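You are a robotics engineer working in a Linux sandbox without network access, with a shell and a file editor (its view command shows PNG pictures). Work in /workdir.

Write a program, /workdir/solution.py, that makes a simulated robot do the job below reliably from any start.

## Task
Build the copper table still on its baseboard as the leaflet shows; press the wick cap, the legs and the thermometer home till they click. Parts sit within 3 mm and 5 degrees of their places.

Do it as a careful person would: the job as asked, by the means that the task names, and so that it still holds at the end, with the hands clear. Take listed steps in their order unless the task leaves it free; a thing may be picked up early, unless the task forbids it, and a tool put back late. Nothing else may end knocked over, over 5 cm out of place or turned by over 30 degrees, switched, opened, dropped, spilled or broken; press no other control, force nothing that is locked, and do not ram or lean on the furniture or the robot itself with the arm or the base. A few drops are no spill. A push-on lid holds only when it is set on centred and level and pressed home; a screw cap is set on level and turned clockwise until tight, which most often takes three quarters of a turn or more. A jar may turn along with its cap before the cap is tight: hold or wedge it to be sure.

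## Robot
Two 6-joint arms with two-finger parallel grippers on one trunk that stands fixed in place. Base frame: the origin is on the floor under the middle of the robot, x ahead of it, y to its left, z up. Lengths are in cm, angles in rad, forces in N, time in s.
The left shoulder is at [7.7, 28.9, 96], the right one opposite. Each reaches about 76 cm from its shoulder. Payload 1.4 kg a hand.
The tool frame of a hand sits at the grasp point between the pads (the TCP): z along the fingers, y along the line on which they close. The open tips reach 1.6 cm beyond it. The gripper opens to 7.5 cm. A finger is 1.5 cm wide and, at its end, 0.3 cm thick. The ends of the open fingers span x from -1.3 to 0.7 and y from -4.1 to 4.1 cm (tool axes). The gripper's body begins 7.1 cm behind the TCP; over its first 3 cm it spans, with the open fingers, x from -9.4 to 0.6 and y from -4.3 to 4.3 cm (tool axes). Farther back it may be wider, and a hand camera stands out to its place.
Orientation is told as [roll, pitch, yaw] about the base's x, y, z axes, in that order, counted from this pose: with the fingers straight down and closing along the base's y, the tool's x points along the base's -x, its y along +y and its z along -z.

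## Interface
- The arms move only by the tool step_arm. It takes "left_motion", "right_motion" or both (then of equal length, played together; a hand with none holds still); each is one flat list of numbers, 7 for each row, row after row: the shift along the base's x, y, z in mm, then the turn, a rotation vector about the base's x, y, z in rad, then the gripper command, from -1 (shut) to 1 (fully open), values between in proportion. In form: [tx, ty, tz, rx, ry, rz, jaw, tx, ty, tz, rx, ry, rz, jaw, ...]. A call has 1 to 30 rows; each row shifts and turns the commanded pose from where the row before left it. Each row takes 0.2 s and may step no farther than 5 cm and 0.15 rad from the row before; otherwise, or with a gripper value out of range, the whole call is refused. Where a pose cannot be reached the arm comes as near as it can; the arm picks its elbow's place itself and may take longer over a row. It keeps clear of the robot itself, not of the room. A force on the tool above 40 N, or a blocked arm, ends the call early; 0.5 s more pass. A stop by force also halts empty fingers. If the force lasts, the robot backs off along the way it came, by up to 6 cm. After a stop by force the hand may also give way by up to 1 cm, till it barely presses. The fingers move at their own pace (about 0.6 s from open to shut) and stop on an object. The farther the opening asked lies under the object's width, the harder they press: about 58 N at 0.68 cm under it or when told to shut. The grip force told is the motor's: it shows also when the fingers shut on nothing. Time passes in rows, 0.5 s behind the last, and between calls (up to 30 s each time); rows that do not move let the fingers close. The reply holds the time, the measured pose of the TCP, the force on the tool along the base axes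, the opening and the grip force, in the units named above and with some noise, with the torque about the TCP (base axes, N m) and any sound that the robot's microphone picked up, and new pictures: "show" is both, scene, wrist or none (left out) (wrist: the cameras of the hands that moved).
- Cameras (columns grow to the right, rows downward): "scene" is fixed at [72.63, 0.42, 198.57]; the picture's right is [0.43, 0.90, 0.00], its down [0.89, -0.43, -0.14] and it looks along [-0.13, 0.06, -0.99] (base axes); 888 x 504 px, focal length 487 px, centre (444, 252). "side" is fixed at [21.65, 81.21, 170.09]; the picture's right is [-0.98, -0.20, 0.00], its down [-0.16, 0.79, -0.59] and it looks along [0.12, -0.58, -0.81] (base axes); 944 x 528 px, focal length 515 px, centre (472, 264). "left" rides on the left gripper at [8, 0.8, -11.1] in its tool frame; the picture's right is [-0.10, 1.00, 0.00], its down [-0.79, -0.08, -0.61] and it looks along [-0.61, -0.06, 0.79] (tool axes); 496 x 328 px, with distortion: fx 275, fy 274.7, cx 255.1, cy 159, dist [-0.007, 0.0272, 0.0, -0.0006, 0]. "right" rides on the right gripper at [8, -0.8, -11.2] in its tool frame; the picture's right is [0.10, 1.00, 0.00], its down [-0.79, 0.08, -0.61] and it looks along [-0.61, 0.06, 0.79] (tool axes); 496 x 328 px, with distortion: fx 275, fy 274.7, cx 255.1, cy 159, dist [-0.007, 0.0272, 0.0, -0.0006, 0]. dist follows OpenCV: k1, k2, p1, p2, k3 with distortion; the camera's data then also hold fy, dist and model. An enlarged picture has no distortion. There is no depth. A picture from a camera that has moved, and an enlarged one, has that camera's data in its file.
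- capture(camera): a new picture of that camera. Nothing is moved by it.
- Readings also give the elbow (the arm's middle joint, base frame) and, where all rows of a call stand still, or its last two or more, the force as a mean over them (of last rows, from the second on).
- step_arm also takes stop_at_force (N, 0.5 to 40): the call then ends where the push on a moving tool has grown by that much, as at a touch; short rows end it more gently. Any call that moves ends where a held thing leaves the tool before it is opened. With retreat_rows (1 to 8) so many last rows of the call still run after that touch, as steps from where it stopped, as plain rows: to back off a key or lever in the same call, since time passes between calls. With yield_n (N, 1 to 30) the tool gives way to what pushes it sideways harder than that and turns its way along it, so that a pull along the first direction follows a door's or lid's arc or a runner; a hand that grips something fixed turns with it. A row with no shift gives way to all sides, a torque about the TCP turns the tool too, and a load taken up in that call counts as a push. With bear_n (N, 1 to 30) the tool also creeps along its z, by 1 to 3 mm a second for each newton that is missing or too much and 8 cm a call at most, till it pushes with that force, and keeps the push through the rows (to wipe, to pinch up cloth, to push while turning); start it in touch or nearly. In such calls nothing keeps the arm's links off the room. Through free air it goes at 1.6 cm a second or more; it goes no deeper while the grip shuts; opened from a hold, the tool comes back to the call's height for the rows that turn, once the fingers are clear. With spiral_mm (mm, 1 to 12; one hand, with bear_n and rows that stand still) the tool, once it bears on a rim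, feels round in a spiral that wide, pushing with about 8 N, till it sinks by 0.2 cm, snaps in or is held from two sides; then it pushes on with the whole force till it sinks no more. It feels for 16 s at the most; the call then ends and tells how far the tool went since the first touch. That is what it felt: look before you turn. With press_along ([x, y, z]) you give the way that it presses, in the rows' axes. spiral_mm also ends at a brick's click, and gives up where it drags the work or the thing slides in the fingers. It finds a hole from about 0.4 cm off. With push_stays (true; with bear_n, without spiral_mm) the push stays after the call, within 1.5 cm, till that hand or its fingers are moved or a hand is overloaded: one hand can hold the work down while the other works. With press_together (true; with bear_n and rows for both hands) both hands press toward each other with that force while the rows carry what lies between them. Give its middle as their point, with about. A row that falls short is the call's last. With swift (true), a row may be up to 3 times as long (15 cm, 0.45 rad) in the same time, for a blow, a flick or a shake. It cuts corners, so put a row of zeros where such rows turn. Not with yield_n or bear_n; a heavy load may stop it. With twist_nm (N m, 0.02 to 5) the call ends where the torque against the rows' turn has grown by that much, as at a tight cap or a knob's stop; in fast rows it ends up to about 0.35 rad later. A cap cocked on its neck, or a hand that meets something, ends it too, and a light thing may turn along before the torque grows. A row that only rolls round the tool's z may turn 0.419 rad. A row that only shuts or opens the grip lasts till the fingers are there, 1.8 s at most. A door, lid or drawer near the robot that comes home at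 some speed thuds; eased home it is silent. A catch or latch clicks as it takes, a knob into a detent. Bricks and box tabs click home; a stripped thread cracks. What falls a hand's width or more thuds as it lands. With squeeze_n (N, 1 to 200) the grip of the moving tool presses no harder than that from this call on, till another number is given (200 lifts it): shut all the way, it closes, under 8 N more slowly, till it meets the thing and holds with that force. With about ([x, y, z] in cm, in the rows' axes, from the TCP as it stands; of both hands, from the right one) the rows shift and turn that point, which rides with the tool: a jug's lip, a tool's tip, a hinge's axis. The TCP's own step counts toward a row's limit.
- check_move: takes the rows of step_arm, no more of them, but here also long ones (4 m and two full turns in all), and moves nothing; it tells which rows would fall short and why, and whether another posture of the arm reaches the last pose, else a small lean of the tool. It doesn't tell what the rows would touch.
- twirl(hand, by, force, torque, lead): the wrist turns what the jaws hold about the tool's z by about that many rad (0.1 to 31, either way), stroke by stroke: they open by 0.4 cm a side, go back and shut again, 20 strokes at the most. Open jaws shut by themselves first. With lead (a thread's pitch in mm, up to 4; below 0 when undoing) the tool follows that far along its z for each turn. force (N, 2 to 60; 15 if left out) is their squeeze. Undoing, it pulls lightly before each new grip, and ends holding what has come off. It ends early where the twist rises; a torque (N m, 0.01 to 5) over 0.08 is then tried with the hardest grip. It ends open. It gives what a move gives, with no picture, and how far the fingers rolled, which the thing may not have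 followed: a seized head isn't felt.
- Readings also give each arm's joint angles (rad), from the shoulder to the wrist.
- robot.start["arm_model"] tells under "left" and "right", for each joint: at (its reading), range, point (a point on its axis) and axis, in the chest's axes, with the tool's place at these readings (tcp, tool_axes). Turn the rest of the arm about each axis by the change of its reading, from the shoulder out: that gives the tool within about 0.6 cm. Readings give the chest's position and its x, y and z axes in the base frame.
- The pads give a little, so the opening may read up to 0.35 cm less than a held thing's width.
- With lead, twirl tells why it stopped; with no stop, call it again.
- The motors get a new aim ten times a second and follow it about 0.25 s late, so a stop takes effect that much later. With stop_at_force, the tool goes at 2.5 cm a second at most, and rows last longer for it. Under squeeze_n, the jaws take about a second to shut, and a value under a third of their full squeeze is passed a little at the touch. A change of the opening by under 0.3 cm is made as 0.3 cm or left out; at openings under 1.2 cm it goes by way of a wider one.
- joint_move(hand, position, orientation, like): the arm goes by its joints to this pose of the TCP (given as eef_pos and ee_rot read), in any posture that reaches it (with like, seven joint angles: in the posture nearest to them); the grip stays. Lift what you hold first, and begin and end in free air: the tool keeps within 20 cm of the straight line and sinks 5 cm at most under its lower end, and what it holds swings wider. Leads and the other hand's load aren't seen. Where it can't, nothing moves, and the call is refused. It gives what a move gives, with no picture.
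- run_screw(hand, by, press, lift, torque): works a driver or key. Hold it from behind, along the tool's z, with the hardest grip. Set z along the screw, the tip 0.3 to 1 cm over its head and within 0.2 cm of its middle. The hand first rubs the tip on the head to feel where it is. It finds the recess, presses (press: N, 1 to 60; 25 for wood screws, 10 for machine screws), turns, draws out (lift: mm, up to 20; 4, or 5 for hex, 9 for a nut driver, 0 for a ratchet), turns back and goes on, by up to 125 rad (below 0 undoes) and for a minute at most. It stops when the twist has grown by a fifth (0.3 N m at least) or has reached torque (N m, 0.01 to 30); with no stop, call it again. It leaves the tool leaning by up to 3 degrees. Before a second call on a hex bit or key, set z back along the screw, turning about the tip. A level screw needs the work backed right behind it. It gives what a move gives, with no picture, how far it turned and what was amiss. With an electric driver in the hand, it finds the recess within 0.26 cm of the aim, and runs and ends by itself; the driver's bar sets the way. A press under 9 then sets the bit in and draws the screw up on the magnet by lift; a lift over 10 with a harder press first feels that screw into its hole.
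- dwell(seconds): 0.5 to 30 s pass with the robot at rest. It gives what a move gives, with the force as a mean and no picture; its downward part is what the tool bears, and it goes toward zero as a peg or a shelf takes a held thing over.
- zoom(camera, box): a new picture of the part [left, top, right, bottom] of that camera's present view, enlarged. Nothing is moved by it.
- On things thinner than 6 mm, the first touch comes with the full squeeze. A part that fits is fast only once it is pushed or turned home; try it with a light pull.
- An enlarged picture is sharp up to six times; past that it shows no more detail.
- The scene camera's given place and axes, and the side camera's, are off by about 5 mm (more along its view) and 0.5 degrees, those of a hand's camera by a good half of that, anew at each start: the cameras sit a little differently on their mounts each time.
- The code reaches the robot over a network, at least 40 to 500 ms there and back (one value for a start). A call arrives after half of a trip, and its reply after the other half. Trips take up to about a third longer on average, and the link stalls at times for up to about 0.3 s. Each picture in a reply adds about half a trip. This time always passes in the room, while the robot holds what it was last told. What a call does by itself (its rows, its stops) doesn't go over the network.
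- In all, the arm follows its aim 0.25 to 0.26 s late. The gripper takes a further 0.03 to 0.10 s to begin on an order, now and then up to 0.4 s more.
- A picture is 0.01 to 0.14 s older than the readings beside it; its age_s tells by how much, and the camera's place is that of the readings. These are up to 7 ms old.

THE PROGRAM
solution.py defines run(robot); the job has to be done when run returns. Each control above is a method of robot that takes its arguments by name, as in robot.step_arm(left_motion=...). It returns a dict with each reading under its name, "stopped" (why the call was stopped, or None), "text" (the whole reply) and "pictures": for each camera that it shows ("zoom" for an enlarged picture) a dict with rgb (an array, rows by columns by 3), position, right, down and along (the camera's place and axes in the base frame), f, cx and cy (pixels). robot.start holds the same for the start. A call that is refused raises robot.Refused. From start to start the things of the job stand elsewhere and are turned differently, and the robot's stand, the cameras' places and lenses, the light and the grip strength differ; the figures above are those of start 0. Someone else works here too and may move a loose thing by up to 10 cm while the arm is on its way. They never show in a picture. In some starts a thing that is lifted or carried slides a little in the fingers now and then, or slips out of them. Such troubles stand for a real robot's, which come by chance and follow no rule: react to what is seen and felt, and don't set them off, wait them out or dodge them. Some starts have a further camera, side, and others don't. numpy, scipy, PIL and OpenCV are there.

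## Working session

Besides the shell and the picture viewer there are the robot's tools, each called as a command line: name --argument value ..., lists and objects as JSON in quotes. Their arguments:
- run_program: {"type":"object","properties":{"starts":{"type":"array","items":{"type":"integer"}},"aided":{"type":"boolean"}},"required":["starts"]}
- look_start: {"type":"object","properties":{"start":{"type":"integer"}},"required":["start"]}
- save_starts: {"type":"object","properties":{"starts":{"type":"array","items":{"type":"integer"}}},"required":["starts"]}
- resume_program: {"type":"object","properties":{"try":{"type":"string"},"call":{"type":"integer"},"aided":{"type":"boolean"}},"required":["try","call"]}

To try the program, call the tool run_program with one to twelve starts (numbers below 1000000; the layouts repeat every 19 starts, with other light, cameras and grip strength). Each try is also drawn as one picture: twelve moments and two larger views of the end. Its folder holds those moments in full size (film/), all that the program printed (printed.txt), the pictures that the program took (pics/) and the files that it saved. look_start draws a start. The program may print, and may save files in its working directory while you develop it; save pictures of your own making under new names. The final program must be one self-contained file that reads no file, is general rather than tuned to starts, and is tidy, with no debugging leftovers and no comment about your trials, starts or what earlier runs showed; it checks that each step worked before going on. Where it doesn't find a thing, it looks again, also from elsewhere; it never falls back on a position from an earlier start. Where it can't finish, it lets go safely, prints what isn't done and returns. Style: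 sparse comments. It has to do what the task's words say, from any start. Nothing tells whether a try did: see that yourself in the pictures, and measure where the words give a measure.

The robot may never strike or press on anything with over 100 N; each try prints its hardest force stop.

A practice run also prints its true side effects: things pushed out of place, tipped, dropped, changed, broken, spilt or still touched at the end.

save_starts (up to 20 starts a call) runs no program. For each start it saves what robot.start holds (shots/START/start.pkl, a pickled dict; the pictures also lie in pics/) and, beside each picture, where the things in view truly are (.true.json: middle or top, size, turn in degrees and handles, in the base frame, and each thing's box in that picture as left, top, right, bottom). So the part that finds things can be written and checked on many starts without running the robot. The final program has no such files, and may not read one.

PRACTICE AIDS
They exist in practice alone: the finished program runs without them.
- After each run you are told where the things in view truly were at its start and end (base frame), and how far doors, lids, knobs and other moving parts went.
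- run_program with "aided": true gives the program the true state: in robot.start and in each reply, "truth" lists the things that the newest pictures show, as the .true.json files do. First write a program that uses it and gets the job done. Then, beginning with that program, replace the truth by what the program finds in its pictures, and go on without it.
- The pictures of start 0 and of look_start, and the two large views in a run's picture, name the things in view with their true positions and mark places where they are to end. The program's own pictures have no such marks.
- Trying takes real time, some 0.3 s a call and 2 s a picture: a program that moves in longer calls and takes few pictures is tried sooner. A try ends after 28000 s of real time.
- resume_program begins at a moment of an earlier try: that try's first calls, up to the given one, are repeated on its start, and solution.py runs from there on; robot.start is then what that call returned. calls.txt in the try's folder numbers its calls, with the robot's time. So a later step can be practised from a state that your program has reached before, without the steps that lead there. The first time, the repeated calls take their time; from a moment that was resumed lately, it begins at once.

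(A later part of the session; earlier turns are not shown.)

View /workdir/runs/002_start0/pics/001_zoom.png

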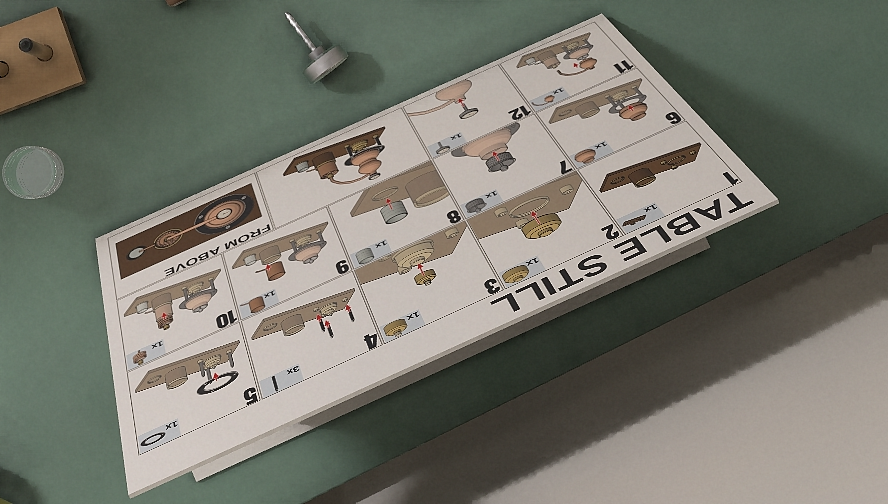

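View /workdir/runs/002_start0/pics/005_zoom.png

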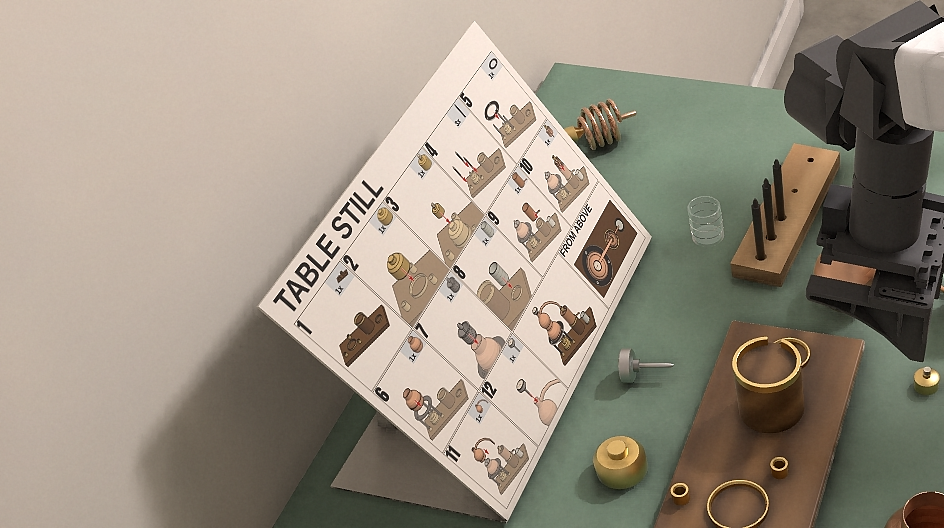

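View /workdir/runs/002_start0/film.png

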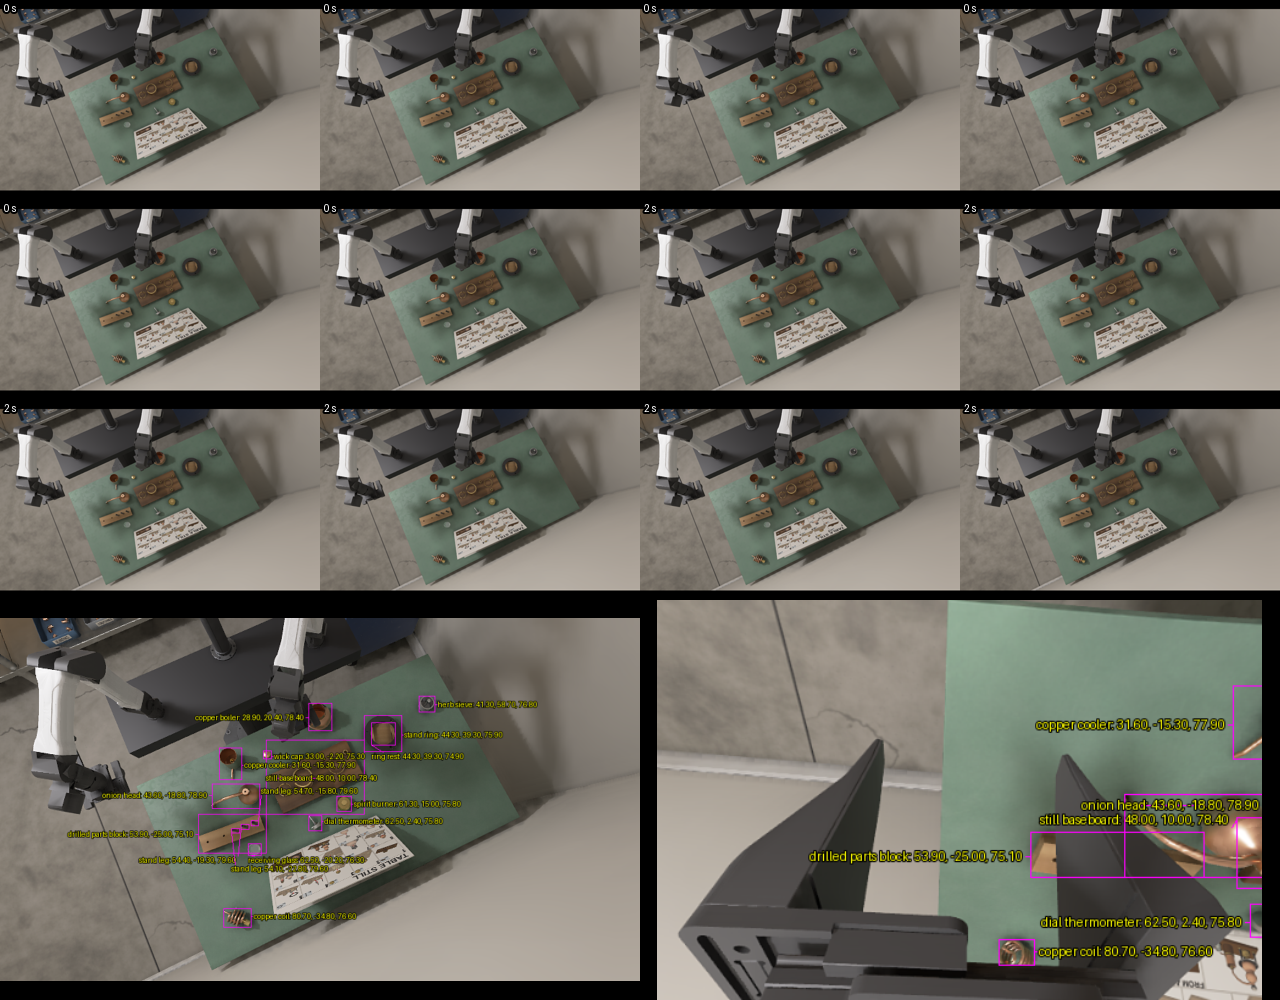

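```bash
cd /workdir; cat > look.py <<'EOF'
import pickle, json, numpy as np, glob
from PIL import Image
ims=[]
for s in range(19):
    st=pickle.load(open(f'shots/{s}/start.pkl','rb'))
    print('=====',s, list(st['pictures']), st['chest position'], st['left_eef_pos'], st['right_eef_pos'], [ (k,v['rgb'].shape, np.round(v['position'],0), v['f']) for k,v in st['pictures'].items() if k in('scene','side')])
    T={}
    for f in glob.glob(f'shots/{s}/pics/*.true.json'):
        for t in json.load(open(f))['things']:
            T[(t['name'],tuple(t['centre']))]=t
    for k in sorted(T):
        t=T[k]; print('  ',t['name'],t['centre'],t['size'],t['yaw'],t['tilt'],t['foot_top_z'], {a:b for a,b in t.items() if a not in('name','centre','size','yaw','tilt','foot_top_z','box')} or '')
    ims.append(Image.fromarray(st['pictures']['scene']['rgb']))
for j in range(0,19,6):
    W=Image.new('RGB',(1800,1560))
    for i,im in enumerate(ims[j:j+6]):
        W.paste(im,((i%2)*900,(i//2)*520))
    W.save(f'pics/all{j}.png')
EOF
python3 look.py > starts.txt; head -c 12000 starts.txt
```

```text
===== 0 ['scene', 'right', 'left', 'side'] [0.01, 0.0, 96.0] [31.72, 10.34, 96.96] [25.94, -46.81, 96.77] [('scene', (504, 888, 3), array([ 73.,   0., 199.]), 487.2), ('side', (528, 944, 3), array([ 22.,  81., 170.]), 514.6)]
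   copper boiler [28.9, 20.4, 78.4] [9.5, 9.5, 8.8] -106.0 0 [74.0, 82.8] 
   copper coil [80.7, -34.8, 76.6] [5.5, 5.5, 9.7] 130.0 92 [73.2, 80.1] 
   copper cooler [31.6, -15.3, 77.9] [9.6, 5.8, 7.8] -27.0 0 [74.0, 81.8] 
   dial thermometer [62.5, 2.4, 75.8] [3.6, 3.6, 5.5] -168.0 90 [74.0, 77.6] 
   drilled parts block [53.9, -25.0, 75.1] [22.5, 6.0, 2.2] -95.0 0 [74.0, 76.2] 
   herb sieve [41.3, 58.7, 76.8] [5.1, 5.1, 5.6] 163.0 0 [74.0, 79.6] 
   onion head [43.6, -18.8, 78.9] [17.1, 7.4, 9.7] -97.0 0 [74.0, 83.7] 
   receiving glass [62.5, -20.2, 76.3] [3.8, 3.8, 4.6] 81.0 0 [74.0, 78.6] 
   ring rest [44.3, 39.3, 74.9] [8.6, 8.6, 1.8] -108.0 0 [74.0, 75.8] 
   spirit burner [61.3, 15.0, 75.8] [5.2, 5.2, 3.6] 80.0 0 [74.0, 77.6] 
   stand leg [54.1, -22.8, 79.6] [1.0, 1.0, 10.0] -95.0 0 [74.6, 84.6] 
   stand leg [54.4, -19.3, 79.6] [1.0, 1.0, 10.0] -95.0 0 [74.6, 84.6] 
   stand leg [54.7, -15.8, 79.6] [1.0, 1.0, 10.0] -95.0 0 [74.6, 84.6] 
   stand ring [44.3, 39.3, 75.9] [13.6, 13.6, 0.3] -88.0 0 [75.8, 76.1] 
   still baseboard [48.0, 10.0, 78.4] [32.0, 15.0, 8.9] -90.0 0 [74.0, 82.9] 
   wick cap [33.0, -2.2, 75.3] [2.7, 2.7, 2.6] -42.0 0 [74.0, 76.6] 
===== 1 ['scene', 'right', 'left', 'side'] [-0.0, -0.02, 96.0] [29.42, 15.68, 102.69] [28.09, -43.67, 96.71] [('scene', (504, 888, 3), array([ 27.,  24., 189.]), 487.3), ('side', (528, 944, 3), array([ 70.,  76., 162.]), 534.3)]
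   copper boiler [44.1, 40.9, 78.4] [9.5, 9.5, 8.8] -1.0 0 [74.0, 82.8] 
   copper coil [41.1, -35.0, 76.6] [5.5, 5.5, 9.7] -69.0 90 [72.9, 80.4] 
   copper cooler [39.9, -18.2, 77.9] [9.6, 5.8, 7.8] -40.0 0 [74.0, 81.8] 
   dial thermometer [75.4, -22.3, 75.8] [3.6, 3.6, 5.5] 21.0 90 [74.0, 77.6] 
   herb sieve [42.9, 56.0, 76.8] [5.1, 5.1, 5.6] -7.0 0 [74.0, 79.6] 
   onion head [51.8, -20.2, 78.9] [17.1, 7.4, 9.7] -92.0 0 [74.0, 83.7] 
   receiving glass [42.1, -29.9, 76.3] [3.8, 3.8, 4.6] 64.0 0 [74.0, 78.6] 
   spirit burner [39.3, -4.9, 75.8] [5.2, 5.2, 3.6] 151.0 0 [74.0, 77.6] 
   stand leg [64.5, -19.5, 79.6] [1.0, 1.0, 10.0] -90.0 0 [74.6, 84.6] 
   stand leg [64.5, -16.0, 79.6] [1.0, 1.0, 10.0] -90.0 0 [74.6, 84.6] 
   stand leg [64.5, -12.5, 79.6] [1.0, 1.0, 10.0] -90.0 0 [74.6, 84.6] 
   stand ring [64.3, 38.4, 75.9] [13.6, 13.6, 0.3] -66.0 0 [75.8, 76.1] 
   still baseboard [55.6, 9.1, 78.4] [32.0, 15.0, 8.9] -93.0 0 [74.0, 82.9] 
   wick cap [45.1, 31.2, 75.3] [2.7, 2.7, 2.6] -51.0 0 [74.0, 76.6] 
===== 2 ['scene', 'right', 'left', 'side'] [-0.01, -0.0, 95.97] [31.43, 11.28, 96.99] [30.77, -12.58, 97.01] [('scene', (504, 888, 3), array([ 72.,   1., 187.]), 631.2), ('side', (528, 944, 3), array([ -7., -81., 149.]), 725.3)]
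   copper boiler [35.7, 29.8, 78.4] [9.5, 9.5, 8.8] 61.0 0 [74.0, 82.8] 
   copper coil [59.4, -44.2, 76.6] [5.5, 5.5, 9.7] 139.0 92 [72.6, 80.5] 
   copper cooler [25.4, -34.6, 77.9] [9.6, 5.8, 7.8] 128.0 0 [74.0, 81.8] 
   dial thermometer [39.7, -54.5, 75.8] [3.6, 3.6, 5.5] -89.0 90 [74.0, 77.6] 
   drilled parts block [49.4, -35.2, 75.1] [22.5, 6.0, 2.2] -90.0 0 [74.0, 76.2] 
   herb sieve [33.3, 42.3, 76.8] [5.1, 5.1, 5.6] -61.0 0 [74.0, 79.6] 
   onion head [37.0, -31.6, 78.9] [17.1, 7.4, 9.7] -93.0 0 [74.0, 83.7] 
   receiving glass [23.5, 1.3, 76.3] [3.8, 3.8, 4.6] 110.0 0 [74.0, 78.6] 
   ring rest [51.4, 24.2, 74.9] [8.6, 8.6, 1.8] -114.0 0 [74.0, 75.8] 
   spirit burner [31.1, 10.1, 75.8] [5.2, 5.2, 3.6] -118.0 0 [74.0, 77.6] 
   stand leg [49.4, -33.0, 79.6] [1.0, 1.0, 10.0] -90.0 0 [74.6, 84.6] 
   stand leg [49.4, -29.5, 79.6] [1.0, 1.0, 10.0] -90.0 0 [74.6, 84.6] 
   stand leg [49.4, -26.0, 79.6] [1.0, 1.0, 10.0] -90.0 0 [74.6, 84.6] 
   stand ring [51.4, 24.2, 75.9] [13.6, 13.6, 0.3] -94.0 0 [75.8, 76.1] 
   still baseboard [46.1, -4.2, 78.4] [32.0, 15.0, 8.9] -99.0 0 [74.0, 82.9] 
   wick cap [31.9, -3.6, 75.3] [2.7, 2.7, 2.6] 37.0 0 [74.0, 76.6] 
===== 3 ['scene', 'right', 'left', 'side'] [-0.0, 0.01, 95.99] [34.57, 19.06, 96.92] [27.8, -43.93, 96.61] [('scene', (504, 888, 3), array([ 20.,  -1., 192.]), 640.3), ('side', (528, 944, 3), array([ 73.,  84., 149.]), 725.3)]
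   copper boiler [36.1, 46.4, 78.4] [9.5, 9.5, 8.8] -6.0 0 [74.0, 82.8] 
   copper coil [72.2, -36.8, 76.6] [5.5, 5.5, 9.7] 3.0 92 [73.2, 80.1] 
   copper cooler [34.2, -20.7, 77.9] [9.6, 5.8, 7.8] 25.0 0 [74.0, 81.8] 
   dial thermometer [65.4, -2.0, 75.8] [3.6, 3.6, 5.5] 131.0 90 [74.0, 77.6] 
   drilled parts block [56.7, -31.0, 75.1] [22.5, 6.0, 2.2] -88.0 0 [74.0, 76.2] 
   herb sieve [33.1, 25.5, 76.8] [5.1, 5.1, 5.6] -3.0 0 [74.0, 79.6] 
   onion head [45.9, -27.2, 78.9] [17.1, 7.4, 9.7] -86.0 0 [74.0, 83.7] 
   receiving glass [36.7, -1.6, 76.3] [3.8, 3.8, 4.6] -38.0 0 [74.0, 78.6] 
   ring rest [52.2, 38.6, 74.9] [8.6, 8.6, 1.8] -93.0 0 [74.0, 75.8] 
   spirit burner [38.0, 13.6, 75.8] [5.2, 5.2, 3.6] -131.0 0 [74.0, 77.6] 
   stand leg [56.4, -21.8, 79.6] [1.0, 1.0, 10.0] -88.0 0 [74.6, 84.6] 
   stand leg [56.5, -25.3, 79.6] [1.0, 1.0, 10.0] -88.0 0 [74.6, 84.6] 
   stand leg [56.6, -28.8, 79.6] [1.0, 1.0, 10.0] -88.0 0 [74.6, 84.6] 
   stand ring [52.2, 38.6, 75.9] [13.6, 13.6, 0.3] -73.0 0 [75.8, 76.1] 
   still baseboard [53.0, 5.0, 78.4] [32.0, 15.0, 8.9] -90.0 0 [74.0, 82.9] 
   wick cap [66.8, 8.1, 75.3] [2.7, 2.7, 2.6] 5.0 0 [74.0, 76.6] 
===== 4 ['scene', 'right', 'left', 'side'] [-0.01, 0.02, 96.02] [29.94, 14.26, 96.88] [25.51, -47.32, 96.8] [('scene', (504, 888, 3), array([ 16.,  19., 194.]), 495.8), ('side', (528, 944, 3), array([ 17., -57., 177.]), 725.3)]
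   copper boiler [30.4, 30.9, 78.4] [9.5, 9.5, 8.8] -139.0 0 [74.0, 82.8] 
   copper coil [68.4, -39.7, 76.6] [5.5, 5.5, 9.7] -134.0 95 [73.2, 80.0] 
   copper cooler [33.6, -13.7, 77.9] [9.6, 5.8, 7.8] 160.0 0 [74.0, 81.8] 
   dial thermometer [57.1, -22.2, 76.2] [3.6, 3.6, 5.5] 30.0 98 [74.0, 78.3] 
   drilled parts block [53.4, -31.9, 75.1] [22.5, 6.0, 2.2] -83.0 0 [74.0, 76.2] 
   herb sieve [34.0, 49.6, 76.8] [5.1, 5.1, 5.6] -167.0 0 [74.0, 79.6] 
   onion head [40.0, -32.3, 78.9] [17.1, 7.4, 9.7] -93.0 0 [74.0, 83.7] 
   receiving glass [35.6, -0.3, 76.3] [3.8, 3.8, 4.6] -68.0 0 [74.0, 78.6] 
   ring rest [49.1, 31.1, 74.9] [8.6, 8.6, 1.8] -72.0 0 [74.0, 75.8] 
   spirit burner [29.4, 15.2, 75.8] [5.2, 5.2, 3.6] 63.0 0 [74.0, 77.6] 
   stand leg [52.3, -22.7, 79.6] [1.0, 1.0, 10.0] -83.0 0 [74.6, 84.6] 
   stand leg [52.7, -26.2, 79.6] [1.0, 1.0, 10.0] -83.0 0 [74.6, 84.6] 
   stand leg [53.1, -29.6, 79.6] [1.0, 1.0, 10.0] -83.0 0 [74.6, 84.6] 
   stand ring [49.1, 31.1, 75.9] [13.6, 13.6, 0.3] -52.0 0 [75.8, 76.1] 
   still baseboard [49.0, -1.0, 78.4] [32.0, 15.0, 8.9] -92.0 0 [74.0, 82.9] 
   wick cap [61.6, -10.4, 75.3] [2.7, 2.7, 2.6] 167.0 0 [74.0, 76.6] 
===== 5 ['scene', 'right', 'left', 'side'] [0.01, 0.01, 96.0] [31.79, 23.59, 103.06] [28.36, -43.21, 100.79] [('scene', (504, 888, 3), array([ 19.,  32., 183.]), 437.2), ('side', (528, 944, 3), array([ 56.,  76., 145.]), 583.3)]
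   copper boiler [29.1, 40.9, 78.4] [9.5, 9.5, 8.8] 97.0 0 [74.0, 82.8] 
   copper coil [34.9, -41.8, 76.6] [5.5, 5.5, 9.7] 111.0 91 [72.6, 80.6] 
   copper cooler [38.3, -44.2, 77.9] [9.6, 5.8, 7.8] -173.0 0 [74.0, 81.8] 
   dial thermometer [25.0, -24.3, 75.8] [3.6, 3.6, 5.5] 153.0 90 [74.0, 77.6] 
   drilled parts block [49.1, -29.9, 75.1] [22.5, 6.0, 2.2] -86.0 0 [74.0, 76.2] 
   herb sieve [47.2, 44.1, 76.8] [5.1, 5.1, 5.6] 43.0 0 [74.0, 79.6] 
   onion head [37.3, -25.3, 78.9] [17.1, 7.4, 9.7] -88.0 0 [74.0, 83.7] 
   receiving glass [53.5, 3.4, 76.3] [3.8, 3.8, 4.6] 27.0 0 [74.0, 78.6] 
   ring rest [51.6, 27.4, 74.9] [8.6, 8.6, 1.8] -107.0 0 [74.0, 75.8] 
   spirit burner [23.0, -11.4, 75.8] [5.2, 5.2, 3.6] -84.0 0 [74.0, 77.6] 
   stand leg [48.4, -20.7, 79.6] [1.0, 1.0, 10.0] -86.0 0 [74.6, 84.6] 
   stand leg [48.6, -24.2, 79.6] [1.0, 1.0, 10.0] -86.0 0 [74.6, 84.6] 
   stand leg [48.9, -27.7, 79.6] [1.0, 1.0, 10.0] -86.0 0 [74.6, 84.6] 
   stand ring [51.6, 27.4, 75.9] [13.6, 13.6, 0.3] -87.0 0 [75.8, 76.1] 
   still baseboard [38.7, 1.9, 78.4] [32.0, 15.0, 8.9] -86.0 0 [74.0, 82.9] 
   wick cap [22.2, 15.1, 75.3] [2.7, 2.7, 2.6] -132.0 0 [74.0, 76.6] 
===== 6 ['scene', 'right', 'left', 'side'] [0.0, 0.01, 96.0] [32.54, 22.37, 96.92] [27.76, -44.18, 96.74] [('scene', (504, 888, 3), array([ 31.,  22., 190.]), 559.2), ('side', (528, 944, 3), array([ 79.,  75., 155.]), 592.4)]
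   copper boiler [38.1, 32.0, 78.4] [9.5, 9.5, 8.8] 81.0 0 [74.0, 82.8] 
   copper coil [62.2, -5.4, 76.6] [5.5, 5.5, 9.7] -14.0 92 [73.3, 79.9] 
   copper cooler [35.8, -18.7, 77.9] [9.6, 5.8, 7.8] -71.0 0 [74.0, 81.8] 
   dial thermometer [48.0, -32.4, 75.8] [3.6, 3.6, 5.5] -43.0 90 [74.0, 77.6] 
   herb sieve [50.0, 56.0, 76.8] [5.1, 5.1, 5.6] -174.0 0 [74.0, 79.6] 
   onion head [48.8, -18.1, 78.9] [17.1, 7.4, 9.7] -81.0 0 [74.0, 83.7] 
   receiving glass [35.0, -5.2, 76.3] [3.8, 3.8, 4.6] 87.0 0 [74.0, 78.6] 
   ring rest [54.8, 38.2, 74.9] [8.6, 8.6, 1.8] -117.0 0 [74.0, 75.8] 
   spirit burner [38.0, 10.3, 75.8] [5.2, 5.2, 3.6] -156.0 0 [74.0, 77.6] 
   stand leg [66.7, -22.7, 79.6] [1.0, 1.0, 10.0] -117.0 0 [74.6, 84.6] 
   stand leg [68.3, -19.5, 79.6] [1.0, 1.0, 10.0] -117.0 0 [74.6, 84.6] 
   stand leg [69.9, -16.4, 79.6] [1.0, 1.0, 10.0] -117.0 0 [74.6, 84.6] 
   stand ring [54.8, 38.2, 75.9] [13.6, 13.6, 0.3] -97.0 0 [75.8, 76.1] 
   still baseboard [52.9, 12.3, 78.4] [32.0, 15.0, 8.9] -89.0 0 [74.0, 82.9] 
   wick cap [37.6, 2.7, 75.3] [2.7, 2.7, 2.6] 148.0 0 [74.0, 76.6] 
===== 7 ['scene', 'right', 'left', 'side'] [-0.01, 0.01, 96.01] [33.96, 19.89, 97.03] [27.26, -44.78, 99.34] [('scene', (504, 888, 3), array([  7.,  40., 221.]), 587.6), ('side', (528, 944, 3), array([ 79., -53., 171.]), 451.1)]
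   copper boiler [33.1, 45.3, 78.4] [9.5, 9.5, 8.8] 101.0 0 [74.0, 82.8] 
   copper coil [44.4, -48.0, 76.6] [5.5, 5.5, 9.7] 115.0 95 [73.2, 80.0] 
   copper cooler [39.2, -45.5, 77.9] [9.6, 5.8, 7.8] -80.0 0 [74.0, 81.8] 
   dial thermometer [69.3, -34.9, 75.8] [3.6, 3.6, 5.5] -106.0 90 [74.0, 77.6] 
   drilled parts block [55.6, -31.4, 75.1] [22.5, 6.0, 2.2] -93.0 0 [74.0, 76.2] 
   herb sieve [27.0, 20.9, 76.8] [5.1, 5.1, 5.6] 62.0 0 [74.0, 79.6] 
   onion head [35.4, -28.3, 78.9] [17.1, 7.4, 9.7] -121.0 0 [74.0, 83.7] 
   receiving glass [62.5, -8.7, 76.3] [3.8, 3.8, 4.6] -31.0 0 [74.0, 78.6] 
   ring rest [54.7, 32.8, 74.9] [8.6, 8.6, 1.8] -79.0 0 [74.0, 75.8] 
   spirit burner [37.9, 26.9, 75.8] [5.2, 5.2, 3.6] -15.0 0 [74.0, 77.6] 
   stand leg [55.7, -29.2, 79.6] [1.0, 1.0, 10.0] -93.0 0 [74.6, 84.6] 
   stand leg [55.9, -25.7, 79.6] [1.0, 1.0, 10.0] -93.0 0 [74.6, 84.6] 
   stand leg [56.0, -22.2, 79.6] [1.0, 1.0, 10.0] -93.0 0 [74.6, 84.6] 
   stand ring [54.7, 32.8, 75.9] [13.6, 13.6, 0.3] -59.0 0 [75.8, 76.1] 
   still baseboard [41.4, 1.8, 78.4] [32.0, 15.0, 8.9] 83.0 0 [74.0, 82.9] 
   wick cap [28.3, 5.1, 75.3] [2.7, 2.7, 2.6] -39.0 0 [74.0, 76.6] 
===== 8 ['scene', 'right', 'left', 'side'] [-0.01, 0.0, 96.01] [35.96, 22.4, 97.02] [29.69, -40.97, 98.78] [('scene', (504, 888, 3), array([ -3.,  20., 226.]), 649.7), ('side', (528, 944, 3), array([-24., -82., 234.]), 725.3)]
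   copper boiler [29.3, 48.5, 78.4] [9.5, 9.5, 8.8] 80.0 0 [74.0, 82.8] 
   copper coil [78.7, -25.0, 76.6] [5.5, 5.5, 9.7] 152.0 92 [73.2, 80.1] 
   copper cooler [35.2, -30.4, 77.9] [9.6, 5.8, 7.8] -27.0 0 [74.0, 81.8] 
   dial thermometer [55.1, -35.4, 75.8] [3.6, 3.6, 5.5] 0.0 90 [74.0, 77.6] 
   herb sieve [49.5, 57.8, 76.8] [5.1, 5.1, 5.6] -170.0 0 [74.0, 79.6] 
   leaflet [72.5, 17.3, 87.3] [42.0, 19.3, 26.5] -89.0 0 [74.0, 100.5] 
   onion head [30.4, -15.5, 78.9] [17.1, 7.4, 9.7] -89.0 0 [74.0, 83.7] 
   receiving glass [23.1, 3.7, 76.3] [3.8, 3.8, 4.6] 151.0 0 [74.0, 78.6] 
   ring rest [48.4, 37.1, 74.9] [8.6, 8.6, 1.8] -123.0 0 [74.0, 75.8] 
   spirit burner [30.2, 32.2, 75.8] [5.2, 5.2, 3.6] -146.0 0 [7
```

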